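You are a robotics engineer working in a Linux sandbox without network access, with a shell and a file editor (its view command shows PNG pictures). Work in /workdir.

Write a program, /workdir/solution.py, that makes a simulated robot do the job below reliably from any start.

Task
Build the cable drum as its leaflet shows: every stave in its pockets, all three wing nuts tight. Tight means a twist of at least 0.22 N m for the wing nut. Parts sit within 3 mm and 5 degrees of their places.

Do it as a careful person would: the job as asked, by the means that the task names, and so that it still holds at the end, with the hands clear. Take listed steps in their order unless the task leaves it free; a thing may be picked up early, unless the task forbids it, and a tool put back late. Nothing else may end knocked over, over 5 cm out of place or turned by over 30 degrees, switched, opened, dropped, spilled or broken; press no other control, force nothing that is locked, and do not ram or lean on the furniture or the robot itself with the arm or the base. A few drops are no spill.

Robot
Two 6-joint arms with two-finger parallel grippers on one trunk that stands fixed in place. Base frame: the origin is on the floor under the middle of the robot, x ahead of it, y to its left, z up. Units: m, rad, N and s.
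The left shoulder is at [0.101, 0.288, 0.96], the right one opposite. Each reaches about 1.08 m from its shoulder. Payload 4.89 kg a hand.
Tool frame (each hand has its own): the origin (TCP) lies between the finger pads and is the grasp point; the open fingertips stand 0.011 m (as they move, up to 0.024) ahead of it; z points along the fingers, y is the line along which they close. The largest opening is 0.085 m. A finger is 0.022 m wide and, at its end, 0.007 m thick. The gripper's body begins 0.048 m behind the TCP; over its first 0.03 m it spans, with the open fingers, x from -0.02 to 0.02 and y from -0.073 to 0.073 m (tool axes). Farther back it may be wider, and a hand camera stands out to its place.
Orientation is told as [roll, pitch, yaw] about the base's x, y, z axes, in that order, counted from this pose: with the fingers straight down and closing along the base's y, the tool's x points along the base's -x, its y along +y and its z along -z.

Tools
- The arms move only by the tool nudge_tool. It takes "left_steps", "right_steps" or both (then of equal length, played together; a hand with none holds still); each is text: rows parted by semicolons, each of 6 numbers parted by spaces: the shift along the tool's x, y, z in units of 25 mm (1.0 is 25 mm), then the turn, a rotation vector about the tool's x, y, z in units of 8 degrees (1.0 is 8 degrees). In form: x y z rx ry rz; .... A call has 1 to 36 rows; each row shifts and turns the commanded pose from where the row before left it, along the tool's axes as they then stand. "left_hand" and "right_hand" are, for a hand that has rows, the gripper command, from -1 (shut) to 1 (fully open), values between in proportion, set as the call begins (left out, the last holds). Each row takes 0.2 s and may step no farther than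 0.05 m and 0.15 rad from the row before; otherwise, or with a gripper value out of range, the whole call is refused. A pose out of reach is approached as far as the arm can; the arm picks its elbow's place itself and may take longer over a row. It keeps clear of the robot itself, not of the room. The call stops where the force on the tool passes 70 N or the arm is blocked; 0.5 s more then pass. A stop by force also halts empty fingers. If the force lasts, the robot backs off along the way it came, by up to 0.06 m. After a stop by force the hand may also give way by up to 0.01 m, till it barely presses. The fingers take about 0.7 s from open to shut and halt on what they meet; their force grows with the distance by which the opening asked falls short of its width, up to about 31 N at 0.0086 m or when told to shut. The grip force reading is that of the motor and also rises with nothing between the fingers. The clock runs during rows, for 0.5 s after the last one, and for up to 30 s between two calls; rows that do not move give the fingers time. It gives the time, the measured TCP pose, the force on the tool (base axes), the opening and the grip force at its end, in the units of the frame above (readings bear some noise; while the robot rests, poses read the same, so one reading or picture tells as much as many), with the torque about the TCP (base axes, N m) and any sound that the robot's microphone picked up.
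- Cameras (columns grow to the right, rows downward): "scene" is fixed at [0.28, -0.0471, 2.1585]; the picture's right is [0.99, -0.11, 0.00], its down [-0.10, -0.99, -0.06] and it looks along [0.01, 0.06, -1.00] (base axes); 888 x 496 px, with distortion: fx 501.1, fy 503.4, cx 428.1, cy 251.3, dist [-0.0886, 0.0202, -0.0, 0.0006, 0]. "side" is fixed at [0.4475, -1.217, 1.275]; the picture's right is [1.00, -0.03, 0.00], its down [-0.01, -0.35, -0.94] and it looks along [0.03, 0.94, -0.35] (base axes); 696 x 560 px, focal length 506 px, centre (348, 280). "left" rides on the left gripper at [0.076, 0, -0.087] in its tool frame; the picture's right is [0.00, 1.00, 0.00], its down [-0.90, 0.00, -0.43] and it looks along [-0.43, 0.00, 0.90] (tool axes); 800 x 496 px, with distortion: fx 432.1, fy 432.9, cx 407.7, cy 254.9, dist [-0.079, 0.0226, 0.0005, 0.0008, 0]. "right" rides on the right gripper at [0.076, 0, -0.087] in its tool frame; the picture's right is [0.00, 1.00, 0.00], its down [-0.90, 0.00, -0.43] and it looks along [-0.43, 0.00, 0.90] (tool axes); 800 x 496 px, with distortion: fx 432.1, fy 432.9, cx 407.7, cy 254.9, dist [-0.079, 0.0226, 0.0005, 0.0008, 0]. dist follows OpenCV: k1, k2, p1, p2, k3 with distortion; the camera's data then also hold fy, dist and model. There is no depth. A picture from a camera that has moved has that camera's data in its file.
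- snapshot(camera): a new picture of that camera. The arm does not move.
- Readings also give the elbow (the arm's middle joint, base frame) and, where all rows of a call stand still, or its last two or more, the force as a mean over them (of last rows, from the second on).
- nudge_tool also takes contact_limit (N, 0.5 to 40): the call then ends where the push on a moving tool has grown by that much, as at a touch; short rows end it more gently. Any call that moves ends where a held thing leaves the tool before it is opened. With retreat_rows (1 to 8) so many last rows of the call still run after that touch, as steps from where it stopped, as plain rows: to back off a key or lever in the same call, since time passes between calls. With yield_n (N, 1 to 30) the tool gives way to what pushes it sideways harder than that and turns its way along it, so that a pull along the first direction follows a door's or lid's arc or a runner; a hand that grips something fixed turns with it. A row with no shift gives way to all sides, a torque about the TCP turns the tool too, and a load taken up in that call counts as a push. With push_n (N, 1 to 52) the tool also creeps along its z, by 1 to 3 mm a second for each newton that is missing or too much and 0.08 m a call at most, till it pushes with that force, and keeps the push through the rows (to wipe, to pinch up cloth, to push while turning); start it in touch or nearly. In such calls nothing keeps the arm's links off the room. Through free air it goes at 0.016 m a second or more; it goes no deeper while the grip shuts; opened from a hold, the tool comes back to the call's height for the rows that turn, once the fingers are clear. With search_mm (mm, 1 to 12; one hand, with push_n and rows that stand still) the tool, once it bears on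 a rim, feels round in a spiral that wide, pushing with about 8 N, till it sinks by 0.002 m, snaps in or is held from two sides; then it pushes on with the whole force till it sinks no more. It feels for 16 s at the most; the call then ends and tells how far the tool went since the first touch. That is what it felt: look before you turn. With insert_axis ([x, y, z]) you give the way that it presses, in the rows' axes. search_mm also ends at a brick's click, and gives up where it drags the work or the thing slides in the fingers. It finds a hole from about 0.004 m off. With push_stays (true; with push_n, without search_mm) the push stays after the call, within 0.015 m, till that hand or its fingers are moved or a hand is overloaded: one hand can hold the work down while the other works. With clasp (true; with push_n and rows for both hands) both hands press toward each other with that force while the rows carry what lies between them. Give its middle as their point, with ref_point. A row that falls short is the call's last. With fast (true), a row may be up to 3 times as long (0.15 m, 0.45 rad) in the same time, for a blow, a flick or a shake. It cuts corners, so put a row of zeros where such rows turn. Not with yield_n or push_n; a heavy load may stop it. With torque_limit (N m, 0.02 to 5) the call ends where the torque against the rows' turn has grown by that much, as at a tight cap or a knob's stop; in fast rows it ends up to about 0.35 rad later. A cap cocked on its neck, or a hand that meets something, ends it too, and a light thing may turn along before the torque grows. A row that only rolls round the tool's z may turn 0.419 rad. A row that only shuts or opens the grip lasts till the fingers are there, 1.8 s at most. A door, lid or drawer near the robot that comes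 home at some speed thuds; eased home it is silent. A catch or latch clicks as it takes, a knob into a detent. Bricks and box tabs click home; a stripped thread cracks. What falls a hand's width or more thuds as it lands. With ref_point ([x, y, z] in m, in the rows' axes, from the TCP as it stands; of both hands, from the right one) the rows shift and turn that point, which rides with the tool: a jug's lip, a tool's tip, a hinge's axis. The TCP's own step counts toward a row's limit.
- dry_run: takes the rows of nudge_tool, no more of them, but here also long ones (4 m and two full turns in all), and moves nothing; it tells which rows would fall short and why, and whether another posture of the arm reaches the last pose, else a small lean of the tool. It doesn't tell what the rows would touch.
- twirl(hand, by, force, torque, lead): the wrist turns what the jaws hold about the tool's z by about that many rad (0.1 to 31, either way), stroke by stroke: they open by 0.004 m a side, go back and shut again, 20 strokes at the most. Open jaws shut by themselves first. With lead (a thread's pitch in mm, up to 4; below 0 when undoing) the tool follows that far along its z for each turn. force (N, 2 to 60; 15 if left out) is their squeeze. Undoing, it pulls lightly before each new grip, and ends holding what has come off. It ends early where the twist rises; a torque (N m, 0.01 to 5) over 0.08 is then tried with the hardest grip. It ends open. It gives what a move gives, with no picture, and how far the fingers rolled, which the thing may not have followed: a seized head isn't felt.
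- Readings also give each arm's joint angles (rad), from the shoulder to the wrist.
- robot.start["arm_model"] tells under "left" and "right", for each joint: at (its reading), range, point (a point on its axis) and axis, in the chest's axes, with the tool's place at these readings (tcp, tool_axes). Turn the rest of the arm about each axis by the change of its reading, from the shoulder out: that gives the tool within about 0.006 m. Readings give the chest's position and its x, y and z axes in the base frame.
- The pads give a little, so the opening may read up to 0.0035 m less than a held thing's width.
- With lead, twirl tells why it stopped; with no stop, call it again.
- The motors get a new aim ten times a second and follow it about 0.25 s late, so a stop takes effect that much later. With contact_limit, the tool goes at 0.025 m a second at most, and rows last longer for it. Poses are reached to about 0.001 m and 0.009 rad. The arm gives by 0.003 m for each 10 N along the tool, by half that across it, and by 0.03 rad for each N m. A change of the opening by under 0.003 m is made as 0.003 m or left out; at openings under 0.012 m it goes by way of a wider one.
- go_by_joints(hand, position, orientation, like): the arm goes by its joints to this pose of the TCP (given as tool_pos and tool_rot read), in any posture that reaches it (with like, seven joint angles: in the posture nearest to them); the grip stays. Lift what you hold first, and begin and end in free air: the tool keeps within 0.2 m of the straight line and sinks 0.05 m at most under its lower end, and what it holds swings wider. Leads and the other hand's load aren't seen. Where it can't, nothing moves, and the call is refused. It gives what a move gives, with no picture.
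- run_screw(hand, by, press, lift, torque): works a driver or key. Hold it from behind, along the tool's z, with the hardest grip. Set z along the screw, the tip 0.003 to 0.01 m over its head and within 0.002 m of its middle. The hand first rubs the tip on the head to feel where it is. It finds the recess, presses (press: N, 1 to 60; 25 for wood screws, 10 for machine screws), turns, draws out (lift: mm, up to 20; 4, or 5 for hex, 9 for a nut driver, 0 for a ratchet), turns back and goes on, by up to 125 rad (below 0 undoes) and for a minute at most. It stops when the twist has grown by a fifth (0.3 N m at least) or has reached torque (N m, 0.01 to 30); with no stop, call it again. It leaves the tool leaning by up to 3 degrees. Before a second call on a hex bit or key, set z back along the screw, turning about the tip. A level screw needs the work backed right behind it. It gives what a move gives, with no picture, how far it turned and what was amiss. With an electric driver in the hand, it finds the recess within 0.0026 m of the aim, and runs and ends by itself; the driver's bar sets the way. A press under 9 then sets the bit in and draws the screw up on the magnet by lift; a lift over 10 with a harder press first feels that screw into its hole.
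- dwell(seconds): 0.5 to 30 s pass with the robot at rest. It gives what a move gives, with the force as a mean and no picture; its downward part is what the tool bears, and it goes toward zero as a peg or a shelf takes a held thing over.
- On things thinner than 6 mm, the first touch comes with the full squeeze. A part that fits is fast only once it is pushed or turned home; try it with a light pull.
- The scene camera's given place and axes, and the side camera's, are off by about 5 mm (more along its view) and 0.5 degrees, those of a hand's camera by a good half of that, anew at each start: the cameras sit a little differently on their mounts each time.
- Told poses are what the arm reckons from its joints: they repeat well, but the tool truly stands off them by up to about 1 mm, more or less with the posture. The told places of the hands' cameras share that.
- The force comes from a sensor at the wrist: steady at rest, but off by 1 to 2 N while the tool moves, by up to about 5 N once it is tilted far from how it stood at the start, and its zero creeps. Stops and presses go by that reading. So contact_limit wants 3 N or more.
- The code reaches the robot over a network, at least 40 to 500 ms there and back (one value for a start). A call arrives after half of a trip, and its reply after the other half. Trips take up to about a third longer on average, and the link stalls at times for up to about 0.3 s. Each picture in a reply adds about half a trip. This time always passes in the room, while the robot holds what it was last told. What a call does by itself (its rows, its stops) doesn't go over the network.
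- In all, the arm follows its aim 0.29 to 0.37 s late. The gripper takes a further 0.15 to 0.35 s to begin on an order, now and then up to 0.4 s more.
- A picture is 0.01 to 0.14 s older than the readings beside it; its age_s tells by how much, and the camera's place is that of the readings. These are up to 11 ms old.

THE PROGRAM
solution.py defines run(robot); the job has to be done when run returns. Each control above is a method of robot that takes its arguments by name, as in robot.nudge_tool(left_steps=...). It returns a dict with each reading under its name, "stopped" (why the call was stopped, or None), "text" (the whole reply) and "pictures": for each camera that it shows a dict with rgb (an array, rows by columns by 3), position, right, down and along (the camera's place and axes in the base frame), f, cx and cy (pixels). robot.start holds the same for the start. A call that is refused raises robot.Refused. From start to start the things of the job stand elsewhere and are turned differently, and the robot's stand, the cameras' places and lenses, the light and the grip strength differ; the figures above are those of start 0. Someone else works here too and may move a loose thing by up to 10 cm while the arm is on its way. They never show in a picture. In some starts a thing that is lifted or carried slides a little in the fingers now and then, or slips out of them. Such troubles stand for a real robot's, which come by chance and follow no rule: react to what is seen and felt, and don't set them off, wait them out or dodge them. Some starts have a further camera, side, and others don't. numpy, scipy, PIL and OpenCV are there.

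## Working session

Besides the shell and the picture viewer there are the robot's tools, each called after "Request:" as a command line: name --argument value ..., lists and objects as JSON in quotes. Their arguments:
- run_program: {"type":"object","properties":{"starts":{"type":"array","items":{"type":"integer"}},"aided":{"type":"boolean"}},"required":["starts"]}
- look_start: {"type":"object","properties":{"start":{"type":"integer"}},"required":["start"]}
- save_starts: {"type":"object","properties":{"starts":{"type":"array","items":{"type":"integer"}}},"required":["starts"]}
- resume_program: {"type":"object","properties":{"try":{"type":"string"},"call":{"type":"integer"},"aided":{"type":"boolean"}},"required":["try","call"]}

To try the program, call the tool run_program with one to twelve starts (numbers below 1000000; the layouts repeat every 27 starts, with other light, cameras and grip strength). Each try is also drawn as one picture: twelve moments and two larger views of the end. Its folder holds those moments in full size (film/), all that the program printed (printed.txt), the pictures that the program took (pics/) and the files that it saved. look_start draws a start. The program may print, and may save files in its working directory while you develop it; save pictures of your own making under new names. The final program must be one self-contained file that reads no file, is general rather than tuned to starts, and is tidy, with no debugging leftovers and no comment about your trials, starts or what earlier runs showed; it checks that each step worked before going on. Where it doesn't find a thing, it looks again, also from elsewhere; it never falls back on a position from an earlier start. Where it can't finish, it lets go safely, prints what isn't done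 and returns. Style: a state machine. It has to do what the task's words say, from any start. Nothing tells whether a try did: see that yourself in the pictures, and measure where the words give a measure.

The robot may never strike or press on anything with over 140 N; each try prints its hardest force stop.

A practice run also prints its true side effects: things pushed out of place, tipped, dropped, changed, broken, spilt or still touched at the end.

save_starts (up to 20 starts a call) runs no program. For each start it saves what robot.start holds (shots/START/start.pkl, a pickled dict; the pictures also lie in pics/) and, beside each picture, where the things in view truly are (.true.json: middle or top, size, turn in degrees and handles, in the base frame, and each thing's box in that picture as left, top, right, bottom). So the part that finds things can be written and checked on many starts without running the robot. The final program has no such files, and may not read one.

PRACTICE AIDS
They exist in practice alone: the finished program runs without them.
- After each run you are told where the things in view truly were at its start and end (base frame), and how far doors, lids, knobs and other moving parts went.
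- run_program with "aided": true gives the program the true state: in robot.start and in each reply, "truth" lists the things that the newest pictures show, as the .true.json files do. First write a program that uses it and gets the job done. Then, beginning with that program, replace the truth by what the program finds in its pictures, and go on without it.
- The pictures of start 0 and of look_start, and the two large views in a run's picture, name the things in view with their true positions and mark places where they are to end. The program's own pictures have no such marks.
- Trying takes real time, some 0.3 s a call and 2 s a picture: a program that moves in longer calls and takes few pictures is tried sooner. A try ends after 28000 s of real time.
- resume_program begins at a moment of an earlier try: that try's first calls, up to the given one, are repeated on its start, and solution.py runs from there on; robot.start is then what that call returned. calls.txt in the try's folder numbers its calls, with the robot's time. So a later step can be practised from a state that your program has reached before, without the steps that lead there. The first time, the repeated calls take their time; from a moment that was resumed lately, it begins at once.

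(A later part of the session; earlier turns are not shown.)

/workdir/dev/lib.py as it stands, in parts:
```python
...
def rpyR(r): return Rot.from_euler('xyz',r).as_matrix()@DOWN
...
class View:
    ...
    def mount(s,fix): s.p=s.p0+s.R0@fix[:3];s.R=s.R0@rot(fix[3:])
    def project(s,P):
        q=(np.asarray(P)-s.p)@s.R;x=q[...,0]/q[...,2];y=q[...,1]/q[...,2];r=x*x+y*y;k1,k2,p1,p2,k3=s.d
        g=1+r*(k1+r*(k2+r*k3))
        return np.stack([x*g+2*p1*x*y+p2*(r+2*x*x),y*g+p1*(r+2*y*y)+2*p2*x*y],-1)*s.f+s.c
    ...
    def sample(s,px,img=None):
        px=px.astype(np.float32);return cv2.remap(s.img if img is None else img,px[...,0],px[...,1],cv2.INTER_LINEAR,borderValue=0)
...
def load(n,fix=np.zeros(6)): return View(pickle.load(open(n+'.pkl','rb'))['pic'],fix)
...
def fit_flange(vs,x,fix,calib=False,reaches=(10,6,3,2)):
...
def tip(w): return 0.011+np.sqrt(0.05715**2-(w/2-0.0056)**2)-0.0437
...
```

View /workdir/v/a.png

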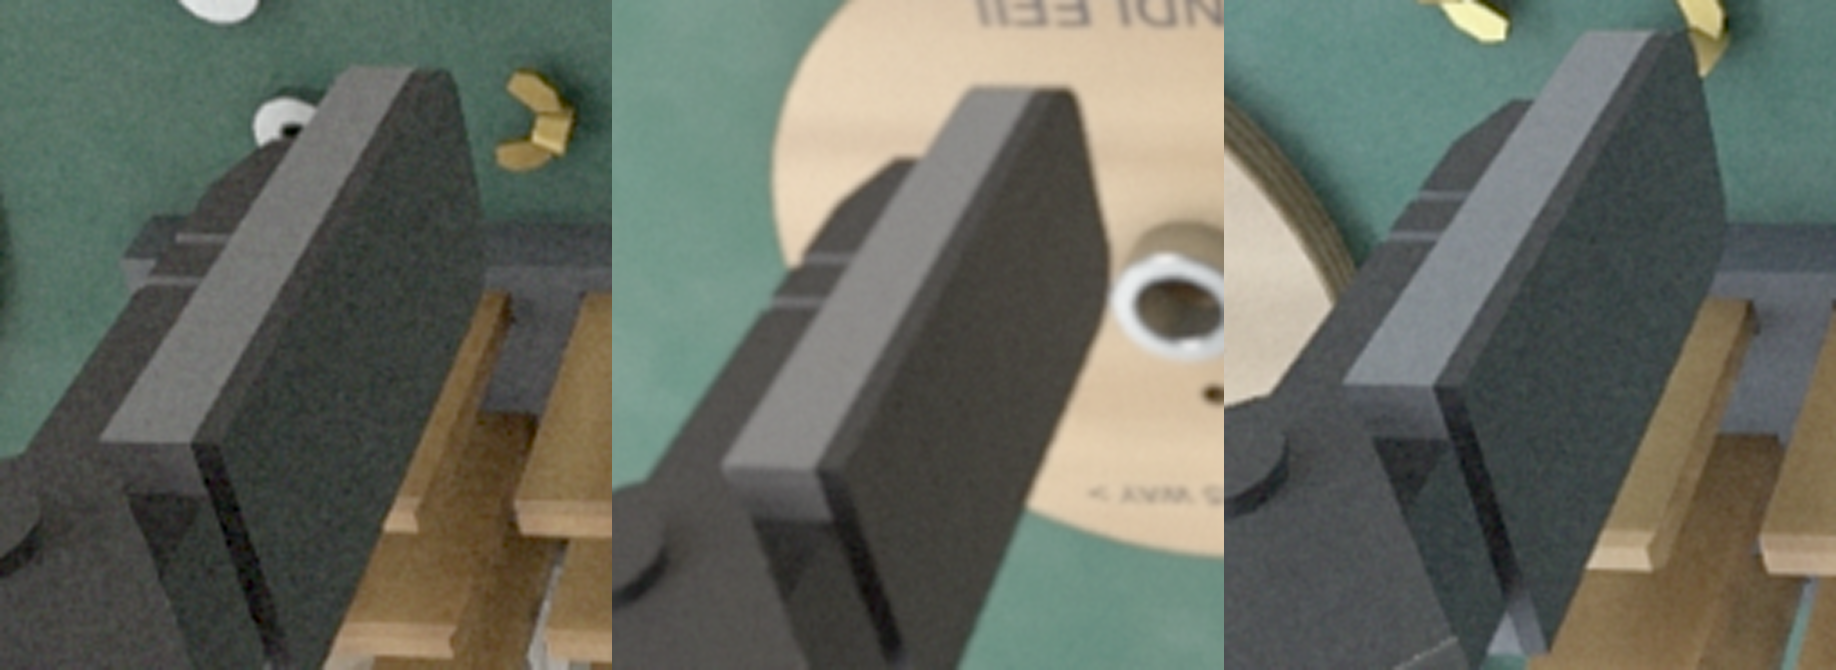

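```bash
cd /workdir; cat > /tmp/f.py <<'E'
exec(open('/workdir/dev/lib.py').read())
import glob
for f in sorted(glob.glob('/workdir/runs/004_start0/[fn]*.pkl')):
    d=pickle.load(open(f,'rb'));h='right' if '/fR' in f else 'left';p=d['pic'];l=d['read'] if h+'_tool_pos' in d['read'] else d['last'];R=rpyR(l[h+'_tool_rot'])
    print(h,R.T@(p['position']-l[h+'_tool_pos']),R.T@p['right'],R.T@p['along'],p['age_s'],l[h+'_tool_rot'])
print(d['read'].keys())
MOUNT=Rot.from_matrix(np.array([[0,-0.9025,-0.4306],[1,0,0],[0,-0.4306,0.9025]])).as_matrix()
def fingers(w,g):
    a,b,z0,z1,xf=g;P=[];T=[];O=[];K=[]
    for sg in(1,-1):
        for z in np.linspace(z0+0.002,z1-0.004,14):
            P.append([xf,sg*(w/2+a),z]);T.append([0,0,1]);O.append([0,sg,0]);K.append(0)
            P.append([xf,sg*(w/2+b),z]);T.append([0,0,1]);O.append([0,-sg,0]);K.append(1)
            P.append([-xf,sg*(w/2),z]);T.append([0,0,1]);O.append([-1,0,0]);K.append(2)
        for y in np.linspace(a+0.001,b-0.001,7):
            P.append([xf,sg*(w/2+y),z0]);T.append([0,1,0]);O.append([0,0,1]);K.append(3)
            P.append([xf,sg*(w/2+y),z1-0.0006]);T.append([0,1,0]);O.append([0,0,-1]);K.append(4)
        for x in np.linspace(-0.007,0.007,7):
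            P.append([x,sg*w/2,z1]);T.append([1,0,0]);O.append([0,0,1]);K.append(5)
    return np.array(P,float),np.array(T,float),np.array(O,float),np.array(K)
def seekm(v,P,T,reach):
    a=v.project(P);t=v.project(P+T*1e-4)-a;t/=np.linalg.norm(t,axis=1)[:,None];n=np.c_[t[:,1],-t[:,0]]
    s=np.arange(-reach-2,reach+2.01,0.5)
    pr=np.mean([v.sample(a[:,None]+s[None,:,None]*n[:,None]+k*t[:,None]) for k in(-2,-1,0,1,2)],0)
    g=np.linalg.norm(pr[:,2:]-pr[:,:-2],axis=2);s=s[1:-1];j=g[:,2:-2].argmax(1)+2;i=np.arange(len(j))
    d=(g[i,j-1]-g[i,j+1])/(2*(g[i,j-1]-2*g[i,j]+g[i,j+1])-1e-6);off=s[j]+0.5*np.clip(d,-1,1)
    return (g[i,j]>5)&(a>5).all(1)&(a<[795,490]).all(1),a+n*off[:,None],n
g=np.array([0.0013,0.007,-0.0265,0.011,0.011]);vs=[];fx=[]
for s in range(29):
    d=pickle.load(open(f'/workdir/shots/{s}/start.pkl','rb'))
    for h in('left','right'):
        v=View(d['pictures'][h]);v.p0=np.array([0.076,0,-0.087]);v.R0=MOUNT;v.w=d[h+'_width'];vs.append(v)
        P,T,O,K=fingers(v.w,g);m=np.isin(K,(0,1,3));gr=np.log(v.img.min(2)+10);best=[]
        G=[np.array([x,y,z,0,0,0]) for x in np.arange(-6,6.1,.5)/1e3 for y in np.arange(-6,6.1,.5)/1e3 for z in np.arange(-8,8.1,1)/1e3]
        G=np.array(G);v.mount(np.zeros(6));sh=G[:,:3]@MOUNT.T
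        A=v.sample(v.project((P+O*0.0008)[m][None]-sh[:,None]),gr);B=v.sample(v.project((P-O*0.0008)[m][None]-sh[:,None]),gr)
        fx.append(G[np.clip(A-B,-.1,.4).mean(1).argmax()].copy())
for it,reach in enumerate((4,3,2,2,2,2)):
    obs=[]
    for i,v in enumerate(vs):
        P,T,O,K=fingers(v.w,g);v.mount(fx[i]);ok,b,n=seekm(v,P,T,reach);obs.append((ok,b,n))
        def r(f): v.mount(f);return np.r_[((v.project(P)-b)*n).sum(1)[ok],f[3:]*200]
        fx[i]=least_squares(r,fx[i],loss='cauchy',f_scale=0.7,x_scale=1e-3).x;v.mount(fx[i])
    def rg(y): return np.concatenate([((v.project(fingers(v.w,np.r_[y,g[3:]])[0])-b)*n).sum(1)[ok] for v,(ok,b,n) in zip(vs,obs)])
    o=least_squares(rg,g[:3],loss='cauchy',f_scale=0.7,x_scale=1e-3,max_nfev=4);g[:3]=o.x
    F=np.array(fx)*1000;print(g*1000,np.median(abs(o.fun)),F.mean(0).round(2),F.std(0).round(2))
KK=np.concatenate([K[ok] for ok,_,_ in obs]);sg=np.concatenate([(np.sign(((v.project(P+O*1e-4)-v.project(P))*n).sum(1)))[ok] for v,(ok,b,n) in zip(vs,obs)])
print([(k,np.median((o.fun*sg)[KK==k]).round(2),np.median(abs(o.fun[KK==k])).round(2),(KK==k).sum()) for k in range(6)])
print(F[[0,1,34,35]].round(2))
E
python3 /tmp/f.py
```

```text
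right [ 0.0757 -0.0002 -0.0864] [ 0.0019  1.     -0.0006] [-0.4301  0.0014  0.9028] 0.027 [0.0, 0.171, 0.0]
right [ 0.0764  0.     -0.0866] [-0.      1.     -0.0012] [-0.4308  0.0011  0.9024] 0.031 [-0.002, 0.002, 0.001]
right [ 0.0766 -0.0002 -0.0867] [0.0018 1.     0.0002] [-0.4316  0.0005  0.902 ] 0.016 [0.002, -0.002, 1.567]
right [ 0.0761  0.0005 -0.0866] [ 0.0021  1.     -0.001 ] [-0.4279  0.0018  0.9039] 0.023 [-0.002, -0.002, -1.571]
right [ 0.0769 -0.0002 -0.0867] [0.0021 1.     0.0018] [-0.4319 -0.0008  0.9019] 0.03 [-0.003, 0.088, 2.614]
right [ 0.0761  0.     -0.0863] [-0.0006  1.     -0.0024] [-0.431   0.002   0.9023] 0.036 [-0.002, -0.525, 0.002]
right [ 0.0758  0.0002 -0.0864] [ 0.0009  1.     -0.0024] [-0.4284  0.0026  0.9036] 0.041 [0.0, -0.436, -1.047]
right [ 0.0762  0.0006 -0.0863] [0.0002 1.0001 0.0013] [-0.429  -0.001   0.9034] 0.045 [0.025, -0.18, -1.963]
left [ 0.0767  0.0013 -0.0862] [ 0.001   1.     -0.0017] [-0.43    0.002   0.9029] 0.017 [0.001, 0.349, 0.002]
left [ 0.0767  0.001  -0.0861] [ 0.0011  1.     -0.003 ] [-0.4302  0.0032  0.9028] 0.021 [0.0, -0.171, 0.002]
left [ 0.0754  0.0003 -0.0859] [0.0022 1.     0.0001] [-0.4325  0.0009  0.9015] 0.04 [0.002, -0.178, 1.567]
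left [ 0.0776 -0.0006 -0.0868] [ 0.0021  1.     -0.0005] [-0.428   0.0013  0.9038] 0.046 [0.003, -0.171, -1.576]
left [ 0.0769  0.0011 -0.0864] [-0.0009  1.     -0.0022] [-0.4313  0.0015  0.9022] 0.031 [0.003, -0.785, -0.005]
left [ 0.0768 -0.0007 -0.0862] [0.001  1.0001 0.0011] [-0.4291 -0.0005  0.9033] 0.037 [-0.001, 0.004, -2.269]
dict_keys(['stopped', 'text', 'taken', 'truth'])
[  1.5143   6.3894 -26.4966  11.      11.    ] 0.24279381206637057 [-0.42  0.04  0.55  2.78  0.77 -0.66] [1.73 1.86 2.91 3.19 1.66 2.72]
[  1.4305   6.4964 -26.4968  11.      11.    ] 0.1030181968857323 [-0.47 -0.1   0.59  1.17  1.03 -0.74] [1.72 1.84 2.88 2.47 2.24 2.99]
[  1.4338   6.5006 -26.4969  11.      11.    ] 0.09035598011052537 [-0.49 -0.14  0.59  0.81  1.19 -0.79] [1.71 1.82 2.88 2.54 2.43 3.03]
[  1.4366   6.5038 -26.4966  11.      11.    ] 0.08977661636516666 [-0.49 -0.13  0.58  0.85  1.19 -0.81] [1.71 1.82 2.88 2.52 2.41 3.03]
[  1.4387   6.5064 -26.4963  11.      11.    ] 0.08934099402815678 [-0.49 -0.14  0.58  0.83  1.19 -0.8 ] [1.71 1.82 2.88 2.54 2.41 3.03]
[  1.4407   6.5082 -26.4955  11.      11.    ] 0.08939834921161803 [-0.49 -0.14  0.57  0.86  1.2  -0.81] [1.72 1.82 2.88 2.55 2.42 3.02]
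[(0, np.float64(-0.02), np.float64(0.08), np.int64(1624)), (1, np.float64(0.01), np.float64(0.08), np.int64(1616)), (2, np.float64(-0.02), np.float64(0.09), np.int64(1545)), (3, np.float64(0.0), np.float64(0.07), np.int64(792)), (4, np.float64(-0.29), np.float64(1.38), np.int64(161)), (5, np.float64(-0.02), np.float64(0.11), np.int64(787))]
[[ 0.63 -1.44  3.16 -2.09  1.95 -2.53]
 [-1.28  0.1  -1.32  0.78  2.83  1.6 ]
 [-1.25 -0.15 -3.12 -1.99 -2.43  0.96]
 [-2.07  1.25 -2.64 -2.74  3.08  4.29]]
```

```bash
cd /workdir; cat > /tmp/g.py <<'E'
src=open('/tmp/f.py').read()
exec(open('/workdir/dev/lib.py').read());exec(src[src.index('MOUNT='):src.index('g=np.array([0.0013')])
g=np.array([0.00144,0.0065,-0.0265,0.011,0.011])
def loadt(f,h):
    d=pickle.load(open(f,'rb'));v=View(d['pic']);l=d['last'];v.tp=np.array(l[h+'_tool_pos']);v.tR=rpyR(l[h+'_tool_rot']);v.w=l[h+'_width']
    v.p0=v.tp+v.tR@[0.076,0,-0.087];v.R0=v.tR@MOUNT;return v
def ffit(vs,f):
    for reach in (4,2,2):
        obs=[]
        for v in vs:
            P,T,O,K=fingers(v.w,g);m=K!=4;P=(P[m]+[0,0,tip(v.w)-0.011])@v.tR.T+v.tp;v.mount(f);obs.append((P,*seekm(v,P,T[m]@v.tR.T,reach)))
        def r(f):
            o=[]
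            for v,(P,ok,b,n) in zip(vs,obs): v.mount(f);o.append(((v.project(P)-b)*n).sum(1)[ok])
            return np.concatenate(o)
        o=least_squares(r,f,loss='cauchy',f_scale=0.5,x_scale=1e-3);f=o.x
    return f,np.median(abs(o.fun))
vs=[loadt(f'/workdir/runs/004_start0/fR{i}.pkl','right') for i in range(8)]
f0=np.array([-1.28,0.1,-1.32,0.78,2.83,1.6])/1e3
for v in vs[:8]: f,e=ffit([v],f0);print((f*1e3).round(2),e,v.w)
f,e=ffit(vs,f0);print('all',(f*1e3).round(2))
x0=[0.7945,-0.0574,0.755,0.037]
y=fit_flange(vs,x0,np.zeros(6),True)
print('finger only');[fit_flange([v],x0,f) for v in vs]
print('BA');[fit_flange([v],x0,y[4:]) for v in vs]
vs=[loadt(f'/workdir/runs/004_start0/nut{i}.pkl','left') for i in range(6)]
f,e=ffit(vs,np.array([0.63,-1.44,3.16,-2.09,1.95,-2.53])/1e3);print('left',(f*1e3).round(2))
for i in range(9): fit_flange([loadt(f'/workdir/runs/005_start0/hover{i}.pkl','left')],[0.735,-0.0135,0.755,0.306],f,reaches=(4,2))
for n in ('pre0','hand0','hover1'):
    v=loadt(f'/workdir/runs/005_start0/{n}.pkl','left');print(v.w,(ffit([v],f)[0]*1e3).round(2))
E
python3 /tmp/g.py
```

```text
[-1.35  0.35 -1.48  2.84  3.41  1.56] 0.08839115491053487 0.0852
[-1.4   0.36 -1.49  3.04  3.74  1.34] 0.08480335090436461 0.0852
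[-1.35  0.38 -1.48  3.25  3.38  1.51] 0.09530527506330375 0.0852
[-1.33  0.41 -1.49  3.46  3.27  1.62] 0.10144334990683951 0.0852
[-1.25  0.37 -1.5   3.12  2.63  1.89] 0.08385041502650831 0.0852
[-1.3   0.41 -1.5   3.52  3.05  1.77] 0.0833324575321698 0.0852
[-1.39  0.41 -1.47  3.52  3.49  1.15] 0.07573937454081324 0.0852
[-1.35  0.41 -1.5   3.58  3.4   1.6 ] 0.07807810328541093 0.0852
all [-1.34  0.38 -1.49  3.23  3.3   1.56]
flange [794.15 -57.77 754.92  31.2   -1.15  -0.31  -2.49   1.3    2.56   3.43] 0.21 2424
finger only
flange [794.41 -57.55 753.98  32.94] 0.09 315
flange [794.8  -57.59 753.92  34.4 ] 0.12 305
flange [794.21 -57.06 753.94  32.94] 0.12 309
flange [793.8  -58.49 754.    32.83] 0.08 310
flange [793.85 -57.6  753.59  32.51] 0.11 316
flange [795.06 -57.85 754.32  33.55] 0.13 281
flange [794.49 -58.72 754.35  32.9 ] 0.13 296
flange [794.08 -58.55 754.09  34.21] 0.11 293
BA
flange [794.1  -57.6  755.01  30.92] 0.09 315
flange [794.23 -57.59 754.82  32.4 ] 0.11 305
flange [794.23 -57.6  754.91  30.94] 0.12 310
flange [793.78 -57.95 754.95  30.84] 0.08 310
flange [794.25 -57.79 754.58  30.46] 0.1 316
flange [793.99 -57.86 754.94  31.33] 0.1 285
flange [793.99 -57.85 755.01  30.75] 0.14 296
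flange [794.36 -57.84 754.92  32.13] 0.1 293
left [ 0.46 -1.52  3.08 -3.71  3.16 -3.29]
flange [734.69 -13.46 755.17 301.02] 0.12 230
flange [735.75 -14.18 754.9  301.31] 0.12 231
flange [735.78 -13.81 754.74 300.96] 0.11 213
flange [735.89 -13.37 754.7  301.97] 0.15 189
flange [735.48 -13.06 754.77 300.78] 0.15 182
flange [735.66 -13.83 755.15 301.82] 0.2 117
flange [735.46 -13.7  755.13 299.76] 0.24 109
flange [735.6  -13.44 755.27 302.16] 0.2 104
flange [735.   -13.39 755.23 303.26] 0.22 91
0.03 [ 0.52 -1.3   3.99 -3.03  2.86 -3.33]
0.012 [  1.18  -4.33  -0.57 -18.54  -2.01   1.35]
0.012 [ -1.55  -3.54  -0.38  -9.93  17.19 -22.31]
```

```bash
mkdir -p /workdir/src; cd /workdir; cat > src/a_geom.py <<'E'
"""Build the cable drum: base flange, nine staves, top flange, washers, wing nuts."""
from collections import namedtuple

import cv2
import numpy as np
from scipy.spatial.transform import Rotation

deg = np.radians
EX, EY, EZ = np.eye(3)

# ---------------------------------------------------------------- the kit (m)
FLANGE_R, FLANGE_T, AXLE_R = 0.125, 0.015, 0.0128
POCKET_R, POCKET_L, POCKET_W, POCKET_D = 0.0753, 0.047, 0.0129, 0.008
BOLT_CIRCLE, BOLT_R, BOLT_H, HOLE_R, PITCH = 0.0503, 0.004, 0.117, 0.0049, 0.00125
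BUSH_R, BUSH_H = 0.020, 0.016
STAVE_W, STAVE_T, STAVE_L, BEVEL, BEVEL_L = 0.046, 0.012, 0.100, 0.002, 0.004
RACK_STEP, RACK_HALF, RACK_H, RACK_FLOOR = (0.072, 0.055), (0.110, 0.080), 0.022, 0.006
WASHER_R, WASHER_T, WASHER_BORE = 0.014, 0.008, 0.005
NUT_SPAN, NUT_R, NUT_WIDEST = 0.038, 0.008, 0.0145
COVER_H = STAVE_L - 2 * POCKET_D + FLANGE_T     # top face of the top flange over that of the base


# ---------------------------------------------------------------- poses
def rot(v):
    return Rotation.from_rotvec(v).as_matrix()


def rx(a):
    return rot(EX * a)


def ry(a):
    return rot(EY * a)


def rz(a):
    return rot(EZ * a)


def wrap(a, period=2 * np.pi):
    return (a + period / 2) % period - period / 2


def unit(v):
    return v / np.linalg.norm(v, axis=-1, keepdims=True)


def heading(v):
    return np.arctan2(v[1], v[0])


def outward(a):
    return np.array([np.cos(a), np.sin(a), 0.0])


def ring(n):
    return np.array([outward(a) for a in np.arange(n) * 2 * np.pi / n])


def apart(a, b):
    """Distance over the ground."""
    return np.linalg.norm(np.asarray(a)[..., :2] - np.asarray(b)[..., :2], axis=-1)


def swing(a, b):
    """Rotation vector of the shortest turn from direction a to direction b."""
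    axis = np.cross(a, b)
    s = np.linalg.norm(axis)
    return np.zeros(3) if s < 1e-9 else axis / s * np.arctan2(s, a @ b)


class Pose:
    def __init__(self, p=(0, 0, 0), R=None):
        self.p = np.array(p, float)
        self.R = np.eye(3) if R is None else R

    def __matmul__(self, other):
        return Pose(self.p + self.R @ other.p, self.R @ other.R)

    def __call__(self, points):
        return np.asarray(points, float) @ self.R.T + self.p

    def inv(self):
        return Pose(-self.R.T @ self.p, self.R.T)

    def moved(self, shift):
        return Pose(self.p + shift, self.R)

    def at_height(self, z):
        return Pose([self.p[0], self.p[1], z], self.R)

    def nudged(self, twist):
        return self @ Pose(twist[:3], rot(twist[3:]))

    @property
    def yaw(self):
        return heading(self.R[:, 0])


# ---------------------------------------------------------------- the robot
DOWN = np.diag([-1.0, 1.0, -1.0])
MIRROR = np.diag([1.0, -1.0, 1.0])
ARM_BASE = np.array([0.06, -0.42, 0.96])        # of the right arm; the left one mirrors it
UPPER, FORE, SIDE, WRIST, HAND = 0.425, 0.392, 0.134, 0.100, 0.242
STRETCH, ROLL_LIMIT = 0.808, 3.0
OPEN, FINGER_HALF = 0.085, 0.011
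CAMERA = Pose([0.076, 0, -0.087], ry(-np.arctan2(0.4306, 0.9025)) @ rz(np.pi / 2))


def facing(yaw=0.0, tilt=0.0):
    """Fingers down, then tilted toward the heading yaw; the camera rides on the side away from it."""
    return rz(yaw) @ ry(-tilt) @ DOWN


def fingertip(width):
    """How far the fingertips stand ahead of the TCP at this opening."""
    return np.sqrt(0.05715 ** 2 - (width / 2 - 0.0056) ** 2) - 0.0322


Posture = namedtuple("Posture", "stretch pitch bend roll wrists")


def posture(side, pose):
    """Elbow-up inverse kinematics, as far as planning needs it."""
    flip = MIRROR if side == "left" else np.eye(3)
    R = flip @ pose.R @ flip
    outer = flip @ pose.p - HAND * R[:, 2]
    w = outer - ARM_BASE
    span = np.hypot(w[0], w[1])
    pan = heading(w) - np.arcsin(min(1.0, SIDE / span))
    ahead, across = outward(pan), outward(pan + np.pi / 2)
    bend = np.arccos(np.clip(R[:, 2] @ across, -1, 1))
    dip = np.arctan2(-R[:, 2] @ ahead, -R[2, 2])
    link = ahead * np.cos(dip) - EZ * np.sin(dip)
    inner = outer - WRIST * link
    stretch = np.hypot((inner - ARM_BASE) @ ahead, inner[2] - ARM_BASE[2])
    roll = np.arctan2(R[:, 1] @ link, -R[:, 0] @ link) * (-1 if side == "left" else 1)
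    return Posture(stretch, dip, bend, roll, np.array([outer, inner, inner - SIDE * across]) @ flip)


def reachable(side, pose):
    q = posture(side, pose)
    return 0.3 < q.stretch < STRETCH and abs(q.roll) < ROLL_LIMIT and 0.45 < q.bend < 2.7 and -1.2 < q.pitch < 0.9
E
cat > src/b_vision.py <<'E'


# ---------------------------------------------------------------- pictures
class View:
    """One picture of a hand camera, with the camera's pose in the base frame."""

    def __init__(self, picture, tool, mount, width):
        self.rgb = cv2.GaussianBlur(picture["rgb"].astype(np.float32), (0, 0), 0.7)
        self.size = np.array(self.rgb.shape[1::-1])
        self.focal = np.array([picture["f"], picture.get("fy", picture["f"])], float)
        self.centre = np.array([picture["cx"], picture["cy"]], float)
        self.dist = np.array(picture.get("dist", np.zeros(5)), float)
        self.tool, self.camera, self.width = tool, tool @ mount, width
        self.mat = np.ones(3)                   # colour of the bench mat, scaled to a green of 1
        self.open_area = self.beside_fingers()

    def project(self, points):
        q = (np.asarray(points) - self.camera.p) @ self.camera.R
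        depth = np.maximum(q[..., 2], 1e-3)
        x, y = np.clip(q[..., 0] / depth, -3, 3), np.clip(q[..., 1] / depth, -3, 3)
        r = x * x + y * y
        k1, k2, p1, p2, k3 = self.dist
        gain = 1 + r * (k1 + r * (k2 + r * k3))
        return np.stack([x * gain + 2 * p1 * x * y + p2 * (r + 2 * x * x),
                         y * gain + p1 * (r + 2 * y * y) + 2 * p2 * x * y], -1) * self.focal + self.centre

    def on_plane(self, pixels, z):
        K = np.array([[self.focal[0], 0, self.centre[0]], [0, self.focal[1], self.centre[1]], [0, 0, 1]])
        flat = cv2.undistortPoints(np.asarray(pixels, float).reshape(-1, 1, 2), K, self.dist).reshape(-1, 2)
        rays = np.c_[flat, np.ones(len(flat))] @ self.camera.R.T
        return self.camera.p + rays * ((z - self.camera.p[2]) / np.minimum(rays[:, 2], -1e-3))[:, None]

    @staticmethod
    def sample(image, pixels):
        grid = np.asarray(pixels, np.float32)
        flat = grid.reshape(-1, grid.shape[-2], 2)
        values = cv2.remap(image, flat[..., 0], flat[..., 1], cv2.INTER_LINEAR, borderValue=0)
        return values.reshape(grid.shape[:-1] + image.shape[2:])

    def at(self, image, points):
        return self.sample(image, self.project(points))

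    def fill(self, solids, grow=0):
        """Mask of convex solids, given by their corners in the base frame."""
        mask = np.zeros(self.rgb.shape[:2], np.uint8)
        for corners in solids:
            hull = cv2.convexHull(np.round(self.project(corners) * 8).astype(np.int32))
            cv2.fillConvexPoly(mask, hull, 1, shift=3)
        return cv2.dilate(mask, np.ones((2 * grow + 1,) * 2, np.uint8)) if grow else mask

    def beside_fingers(self):
        """1 where the gripper does not stand in the picture."""
        half, tip = self.width / 2, fingertip(self.width)
        solids = []
        for s in (1, -1):
            solids.append(box((-0.011, 0.011), (s * half, s * (half + 0.0068)), (tip - 0.038, tip)))
            solids.append(np.r_[box((-0.008, 0.008), (s * (half + 0.005), s * (half + 0.012)), (tip - 0.012, tip - 0.006)),
                                box((-0.014, 0.014), (s * (half + 0.003), s * (half + 0.022)), (tip - 0.052, tip - 0.036))])
            solids.append(np.r_[box((-0.02, 0.02), (s * (half + 0.002), s * (half + 0.022)), (tip - 0.055, tip - 0.041)),
                                box((-0.02, 0.02), (s * 0.03, s * (half + 0.04)), (-0.07, -0.052))])
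        area = 1 - self.fill([self.tool(s) for s in solids], 2)
        area[:3], area[-3:], area[:, :3], area[:, -3:] = 0, 0, 0, 0
        return area.astype(np.float32)

    def channel(self, name):
        """'red'; 'bare': not of the mat's colour; 'warm': wood and brass; 'colour': all three."""
        if name == "colour":
            return self.rgb
        r, g, b = self.mat
        weights = {"red": (1, 0, 0), "bare": (1, -r / g, 0), "warm": (0.5, 0.5, -(r + g) / (2 * b))}[name]
        return self.rgb @ np.array(weights, np.float32)

    def share(self, name):
        """A channel as a share of the brightness, so that shadows do not count."""
        return cv2.GaussianBlur(self.channel(name), (0, 0), 0.8) / (cv2.GaussianBlur(self.rgb.max(2), (0, 0), 0.8) + 8)

    def warm(self):
        return (self.share("warm") > 0.2).astype(np.float32)

    def green(self):
        return ((self.share("bare") < 0.16) & (self.share("warm") < 0.2) & (self.rgb[..., 1] > 14)).astype(np.float32)


def mat_colour(view):
    """The colour of the bench mat as this camera shows it."""
    rgb = cv2.blur(view.rgb, (7, 7))[view.open_area > 0]
    redness = rgb[:, 0] / (rgb[:, 1] + 1)
    mat = rgb[(redness < 0.75) & (rgb[:, 2] < 1.05 * rgb[:, 1]) & (rgb[:, 1] > 25)]
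    return np.median(mat / mat[:, 1:2], axis=0) if len(mat) > 10000 else None


# ---------------------------------------------------------------- shapes
def box(xs, ys, zs):
    return np.array([[x, y, z] for x in xs for y in ys for z in zs], float)


def line(a, b, count, bright=(0, 0, 0), margin=0.08):
    """Points of an edge, each with the edge's direction and the way to its brighter side."""
    a, b = np.array(a, float), np.array(b, float)
    return np.array([[a + (b - a) * t, unit(b - a), bright] for t in np.linspace(margin, 1 - margin, count)])


def circle(centre, radius, count, bright):
    return np.array([[centre + e * radius, np.cross(EZ, e), bright * e] for e in ring(count)])


class Drawing:
    """A part known by fixed edges."""

    def __init__(self, channel, edges, behind_fingers=True):
        self.channel, self.fixed, self.behind_fingers = channel, np.concatenate(edges), behind_fingers

    def edges(self, view, pose):
        return self.fixed


class Solid:
    """A part known by the outline of a few convex pieces."""
    behind_fingers = True

    def __init__(self, channel, pieces, spacing=4.0):
        self.channel, self.pieces, self.spacing = channel, pieces, spacing

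    def mask(self, view, pose, grow=0):
        return view.fill([pose(p) for p in self.pieces], grow)

    def edges(self, view, pose):
        eye = pose.inv()(view.camera.p)
        flats = [view.project(pose(p)).astype(np.float32) for p in self.pieces]
        orders = [cv2.convexHull(f, returnPoints=False).ravel() for f in flats]
        found = []
        for k, (piece, flat, order) in enumerate(zip(self.pieces, flats, orders)):
            others = [f[o] for j, (f, o) in enumerate(zip(flats, orders)) if j != k]
            for i, j in zip(order, np.roll(order, -1)):
                count = int(min(12, round(np.linalg.norm(flat[j] - flat[i]) / self.spacing)))
                along = unit(piece[j] - piece[i])
                inward = unit(np.cross(along, piece[i] - eye))
                inward *= np.sign(inward @ (piece.mean(0) - piece[i]))
                for t in (np.arange(count) + 0.5) / max(count, 1):
                    pixel = tuple(map(float, flat[i] + (flat[j] - flat[i]) * t))
                    if all(cv2.pointPolygonTest(o, pixel, True) < -2 for o in others):
                        found.append([piece[i] + (piece[j] - piece[i]) * t, along, inward])
        return np.array(found).reshape(-1, 3, 3)


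def pocket_edges():
    edges = []
    for e in ring(9):
        t = np.cross(EZ, e)
        for s in (1, -1):
            side, end = e * (POCKET_R + s * POCKET_W / 2), e * POCKET_R + t * s * POCKET_L / 2
            edges.append(line(side - t * POCKET_L / 2, side + t * POCKET_L / 2, 8, s * e))
            edges.append(line(end - e * POCKET_W / 2, end + e * POCKET_W / 2, 3, s * t, 0.3))
    return edges


def finger_edges():
    """The light strip on each open finger and the far edges of its pad, in the tool frame."""
    half, tip, root = 0.0423, 0.0112, -0.0260
    edges = []
    for s in (1, -1):
        inner, outer = s * (half + 0.00143), s * (half + 0.00646)
        edges += [line((0.011, inner, root), (0.011, inner, tip - 0.002), 14, s * EY),
                  line((0.011, outer, root), (0.011, outer, tip - 0.002), 14, -s * EY),
                  line((0.011, inner, root), (0.011, outer, root), 7, EZ, 0.2),
                  line((-0.011, s * half, root), (-0.011, s * half, tip - 0.002), 14),
                  line((-0.008, s * half, tip), (0.008, s * half, tip), 7)]
    return edges


def nut_pieces():
    """Origin in the middle of the base, z up the bore, x along the wings."""
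    wing = np.array([[7.3, 2.8], [15.2, 7.3], [19.0, 14.5], [18.1, 20.3], [12.0, 21.0], [5.6, 9.8]]) / 1000
    hub = np.r_[ring(20) * NUT_R, ring(20) * 0.006 + EZ * 0.010]
    return [hub] + [np.array([[s * u, v, h] for u, h in wing for v in (-0.002, 0.002)]) for s in (1, -1)]


def stave_corners():
    """Origin in the middle, x along the width, y through the thickness, z along the length."""
    w, t, h = STAVE_W / 2, STAVE_T / 2, STAVE_L / 2
    return np.r_[box((-w, w), (-t, t), (BEVEL_L - h, h - BEVEL_L)), box((BEVEL - w, w - BEVEL), (BEVEL - t, t - BEVEL), (-h, h))]


ORIGIN = np.zeros(3)
RIM = circle(ORIGIN, FLANGE_R, 90, -1)
BASE = Drawing("red", pocket_edges() + [RIM, circle(ORIGIN, AXLE_R, 20, 1)])
COVER = Drawing("red", [RIM] + [circle(e * BOLT_CIRCLE, HOLE_R, 20, 1) for e in ring(3)])
WASHER = Drawing("bare", [circle(EZ * WASHER_T, WASHER_R - 0.0002, 40, -1)])
FINGERS = Drawing("colour", finger_edges(), behind_fingers=False)
NUT = Solid("warm", nut_pieces(), 3.0)
STAVE = Solid("warm", [stave_corners()], 5.0)


# ---------------------------------------------------------------- fitting shapes to pictures
def seek(view, shape, pose, reach):
    """Look across each of the shape's edges for the strongest step in the picture."""
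    edges = shape.edges(view, pose)
    pixels = view.project(pose(edges[:, 0]))
    if len(edges) and shape.behind_fingers:
        shown = view.sample(view.open_area, pixels) > 0.99
        edges, pixels = edges[shown], pixels[shown]
    if not len(edges):
        return np.zeros((0, 3)), np.zeros((0, 2)), np.zeros((0, 2)), 0
    along = unit(view.project(pose(edges[:, 0] + 1e-4 * edges[:, 1])) - pixels)
    normal = along[:, ::-1] * (1, -1)
    side = ((view.project(pose(edges[:, 0] + 1e-4 * edges[:, 2])) - pixels) * normal).sum(1)
    normal[side < 0] *= -1
    steps = np.arange(-reach - 1.5, reach + 1.6, 0.5)
    lines = pixels[:, None] + steps[None, :, None] * normal[:, None]
    image = view.channel(shape.channel)
    profile = np.mean([view.sample(image, lines + k * along[:, None]) for k in (-1.2, 0, 1.2)], axis=0)
    slope = profile[:, 2:] - profile[:, :-2]
    if slope.ndim == 3:
        slope = np.linalg.norm(slope, axis=2)
    rows, peak = np.arange(len(slope)), slope[:, 1:-1].argmax(1) + 1
    before, top, after = slope[rows, peak - 1], slope[rows, peak], slope[rows, peak + 1]
    offset = steps[peak + 1] + 0.25 * (before - after) / np.minimum(before - 2 * top + after, -1e-6)
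    good = (top > 3.5) & (top >= before) & (top >= after)
    return edges[good, 0], (pixels + normal * offset[:, None])[good], normal[good], len(edges)


Fit = namedtuple("Fit", "pose support count")


def fit(views, shape, pose, slack, reaches=(6, 3, 2)):
    """Move the shape onto the edges seen. slack: how far it may shift and turn along its own axes (0: not)."""
    slack = np.array(slack, float)
    free = np.eye(6)[slack > 0] * slack[slack > 0, None]
    x = np.zeros(len(free))

    def misses(x):
        now = pose.nudged(x @ free)
        return np.concatenate([((v.project(now(p)) - q) * n).sum(1) for v, (p, q, n, _) in zip(views, seen)])

    for reach in reaches:
        seen = [seek(v, shape, pose.nudged(x @ free), reach) for v in views]
        for scale in (reach / 2, reach / 3, reach / 4, reach / 4):
            r = misses(x)
            J = np.array([(misses(x + 1e-3 * e) - r) * 1e3 for e in np.eye(len(x))]).T
            weight = 0.5 / (1 + (r / scale) ** 2)
            x = x - np.linalg.solve(J.T @ (J * weight[:, None]) + np.eye(len(x)), J.T @ (r * weight) + x)
    count = int((np.abs(misses(x)) < 0.9).sum())
    return Fit(pose.nudged(x @ free), count / max(1, sum(s[3] for s in seen)), count)


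def contrast(view, image, edges, poses, step):
    """For each pose, how much brighter the image is on the bright side of the edges than on the other."""
    bright, dark = edges[:, 0] + step * edges[:, 2], edges[:, 0] - step * edges[:, 2]
    gain = view.at(image, [p(bright) for p in poses]) - view.at(image, [p(dark) for p in poses])
    return np.clip(gain, -0.1, 0.4).mean(1)


def find_mount(picture):
    """Where the camera truly sits on its hand, from the open fingers in its picture."""
    view = View(picture, Pose(), CAMERA, OPEN)
    strips = FINGERS.fixed[np.abs(FINGERS.fixed[:, 2]).sum(1) > 0]
    span = np.arange(-0.007, 0.0071, 0.0007)
    guesses = [Pose(CAMERA.R @ [x, y, z]) for x in span for y in span for z in np.arange(-0.0105, 0.011, 0.0015)]
    best = guesses[contrast(view, np.log(view.rgb.min(2) + 10), strips, guesses, 0.0008).argmax()]
    found = fit([view], FINGERS, best, [0.005] * 3 + [0.004] * 3, (4, 2, 2))
    return found.pose.inv() @ CAMERA if found.support > 0.6 else None
E
cat > dev/off.py <<'E'
import pickle,glob,json,time,sys,os
for _f in sorted(glob.glob('/workdir/src/*.py')): exec(compile(open(_f).read(),_f,'exec'))
np.set_printoptions(precision=4,suppress=True,linewidth=200)
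def toolpose(l,h): return Pose(l[h+'_tool_pos'],Rotation.from_euler('xyz',l[h+'_tool_rot']).as_matrix()@DOWN)
_M={}
def startinfo(s,h):
    if (s,h) not in _M:
        d=pickle.load(open(f'/workdir/shots/{s}/start.pkl','rb'));m=find_mount(d['pictures'][h])
        _M[s,h]=m,mat_colour(View(d['pictures'][h],toolpose(d,h),m,OPEN))
    return _M[s,h]
def old(f,h,s=0):
    d=pickle.load(open('/workdir/runs/'+f+'.pkl','rb'));m,c=startinfo(s,h);v=View(d['pic'],toolpose(d['last'],h),m,d['last'][h+'_width']);v.mat=c;return v
def show(p): return (p.p*1000).round(2),np.degrees(Rotation.from_matrix(p.R).as_euler('xyz')).round(2)
def overlay(v,items,crop=None,sc=2):
    im=np.clip(v.rgb,0,255).astype(np.uint8)[:,:,::-1].copy();im=(255*(im/255.)**0.75).astype(np.uint8);im[v.open_area==0,2]+=25
    im=cv2.resize(im,None,fx=sc,fy=sc,interpolation=cv2.INTER_CUBIC)
    for shape,pose in items:
        e=shape.edges(v,pose)
        for q in v.project(pose(e[:,0])): cv2.circle(im,tuple(np.round(((q+.5)*sc-.5)*8).astype(int)),8,(255,0,255),-1,shift=3)
    if crop is not None: x0,y0,x1,y1=[int(c*sc) for c in crop];im=im[y0:y1,x0:x1]
    return im
def grid(ims,cols,name='a'):
    H=max(i.shape[0] for i in ims);W=max(i.shape[1] for i in ims)
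    ims=[cv2.copyMakeBorder(i,0,H-i.shape[0],0,W-i.shape[1],0) for i in ims]
    while len(ims)%cols:ims.append(ims[0]*0)
    cv2.imwrite(f'/workdir/v/{name}.png',np.vstack([np.hstack(ims[k:k+cols]) for k in range(0,len(ims),cols)]))
E
cat > /tmp/t.py <<'E'
exec(open('/workdir/dev/off.py').read())
print(CAMERA.R.T)
for h in('left','right'):
    P=Pose([0.7,0,0.9],facing(0.5,0.3));print(posture(h,P)[:4],posture(h,P@Pose(R=rz(0.2))).roll)
t=time.time()
for s in range(0,29,4): print(s,[(show(CAMERA.inv()@startinfo(s,h)[0])[0],startinfo(s,h)[1].round(2)) for h in('left','right')])
print(time.time()-t)
for i in range(8):
    f=fit([old(f'004_start0/fR{i}','right')],BASE,Pose([0.794,-0.058,0.755],rz(0.035)),[.01,.01,.01,0,0,.1]);print(show(f.pose),round(f.support,2),f.count)
ims=[]
P=Pose([0.6475,0.147,0.748],rz(deg(-95))@rx(np.pi/2))
for i in range(6):
    v=old(f'004_start0/nut{i}','left');f=fit([v],NUT,P,[.005,.002,.005,.2,.2,.2]);print(show(f.pose),round(f.support,2),f.count);ims.append(overlay(v,[(NUT,f.pose)],(330,180,490,330),3))
v=old('006_start0/n5','left');f=fit([v],NUT,Pose([0.65,0.26,0.74],rz(deg(60))),[.005,.005,.002,0,0,.2],(10,6,3,2));print(show(f.pose),f[1:]);ims.append(overlay(v,[(NUT,f.pose)],(330,180,490,330),3))
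v=old('004_start0/w0','left');f=fit([v],WASHER,Pose([0.706,0.179,0.74]),[.005,.005,.002,0,0,0],(10,6,3,2));print(show(f.pose),f[1:]);ims.append(overlay(v,[(WASHER,f.pose)],(330,180,490,330),3))
grid(ims,4)
vs=[old('005_start0/hover0','left'),old('005_start0/pre0','left')]
P=vs[0].tool@Pose([0,0,0.05]);P2=Pose([0.82,0.163,0.796],rz(np.pi/2))
grid([overlay(vs[0],[(STAVE,P)],(250,150,560,496),3),overlay(vs[1],[(STAVE,P2),(STAVE,P2.moved([0.055,0,0]))],(200,130,560,476),3)],2,'b')
E
python3 /tmp/t.py
```

```text
[[ 0.      1.      0.    ]
 [-0.9025  0.     -0.4306]
 [-0.4306  0.      0.9025]]
(np.float64(0.6424763429085885), np.float64(-0.169803823559639), np.float64(1.819319706458819), np.float64(-0.9620545868567725)) -0.7620545868567725
(np.float64(0.6025336003330235), np.float64(-0.29843942336758855), np.float64(1.5397695034096512), np.float64(-0.10050258987754082)) 0.09949741012245922
0 [(array([ 0.84, -1.33,  4.19]), array([0.63, 1.  , 0.82], dtype=float32)), (array([-1.13,  0.1 , -0.24]), array([0.65, 1.  , 0.81], dtype=float32))]
4 [(array([ 0.59,  1.  , -0.31]), array([0.66, 1.  , 0.8 ], dtype=float32)), (array([-1.32, -0.32,  2.07]), array([0.65, 1.  , 0.83], dtype=float32))]
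8 [(array([1.07, 2.11, 2.25]), array([0.67, 1.  , 0.83], dtype=float32)), (array([-1.21, -1.16,  9.79]), array([0.69, 1.  , 0.8 ], dtype=float32))]
12 [(array([-1.57,  1.28, -0.75]), array([0.65, 1.  , 0.83], dtype=float32)), (array([ 1.34, -2.3 ,  0.19]), array([0.63, 1.  , 0.83], dtype=float32))]
16 [(array([ 1.69, -0.2 ,  3.94]), array([0.59, 1.  , 0.9 ], dtype=float32)), (array([-1.34, -1.09, -3.71]), array([0.6 , 1.  , 0.91], dtype=float32))]
20 [(array([-0.91, -2.07,  2.32]), array([0.65, 1.  , 0.83], dtype=float32)), (array([-1.38,  0.28, -3.95]), array([0.64, 1.  , 0.84], dtype=float32))]
24 [(array([ 1.07, -1.52,  2.35]), array([0.61, 1.  , 0.86], dtype=float32)), (array([-0.05,  1.14, -1.62]), array([0.61, 1.  , 0.87], dtype=float32))]
28 [(array([-1.79, -2.72,  1.96]), array([0.61, 1.  , 0.87], dtype=float32)), (array([-1.14,  1.69,  7.24]), array([0.64, 1.  , 0.87], dtype=float32))]
2.8858351707458496
(array([795.35, -57.88, 753.06]), array([0.  , 0.  , 1.85])) 0.96 296
(array([795.72, -57.83, 753.14]), array([0.  , 0.  , 1.92])) 0.94 284
(array([794.49, -56.08, 753.21]), array([0.  , 0.  , 1.84])) 0.95 293
(array([793.51, -59.51, 753.25]), array([0.  , 0.  , 1.83])) 0.95 293
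(array([793.18, -56.87, 752.73]), array([0.  , 0.  , 1.82])) 0.97 300
(array([796.02, -58.12, 754.32]), array([0.  , 0.  , 1.84])) 0.88 270
(array([794.82, -59.79, 754.11]), array([0.  , 0.  , 1.82])) 0.9 277
(array([793.48, -59.46, 753.48]), array([0. , 0. , 1.9])) 0.89 272
(array([648.79, 147.21, 747.58]), array([ 89.59,  -0.97, -94.99])) 0.94 109
(array([649.36, 147.07, 748.72]), array([ 95.02,  -0.94, -95.43])) 0.73 87
(array([648.34, 147.78, 749.06]), array([ 91.34,  -0.83, -94.99])) 0.89 99
(array([648.34, 146.66, 748.52]), array([ 90.67,   1.02, -95.13])) 0.78 87
(array([650.68, 146.85, 748.31]), array([ 91.49,  -0.54, -96.41])) 0.78 70
(array([647.03, 146.06, 746.42]), array([ 93.6 ,  -1.5 , -93.99])) 0.71 79
(array([649.37, 259.87, 739.97]), array([ 0.  ,  0.  , 61.34])) (0.75, 63)
(array([706.1 , 179.94, 739.51]), array([0., 0., 0.])) (0.95, 38)
```

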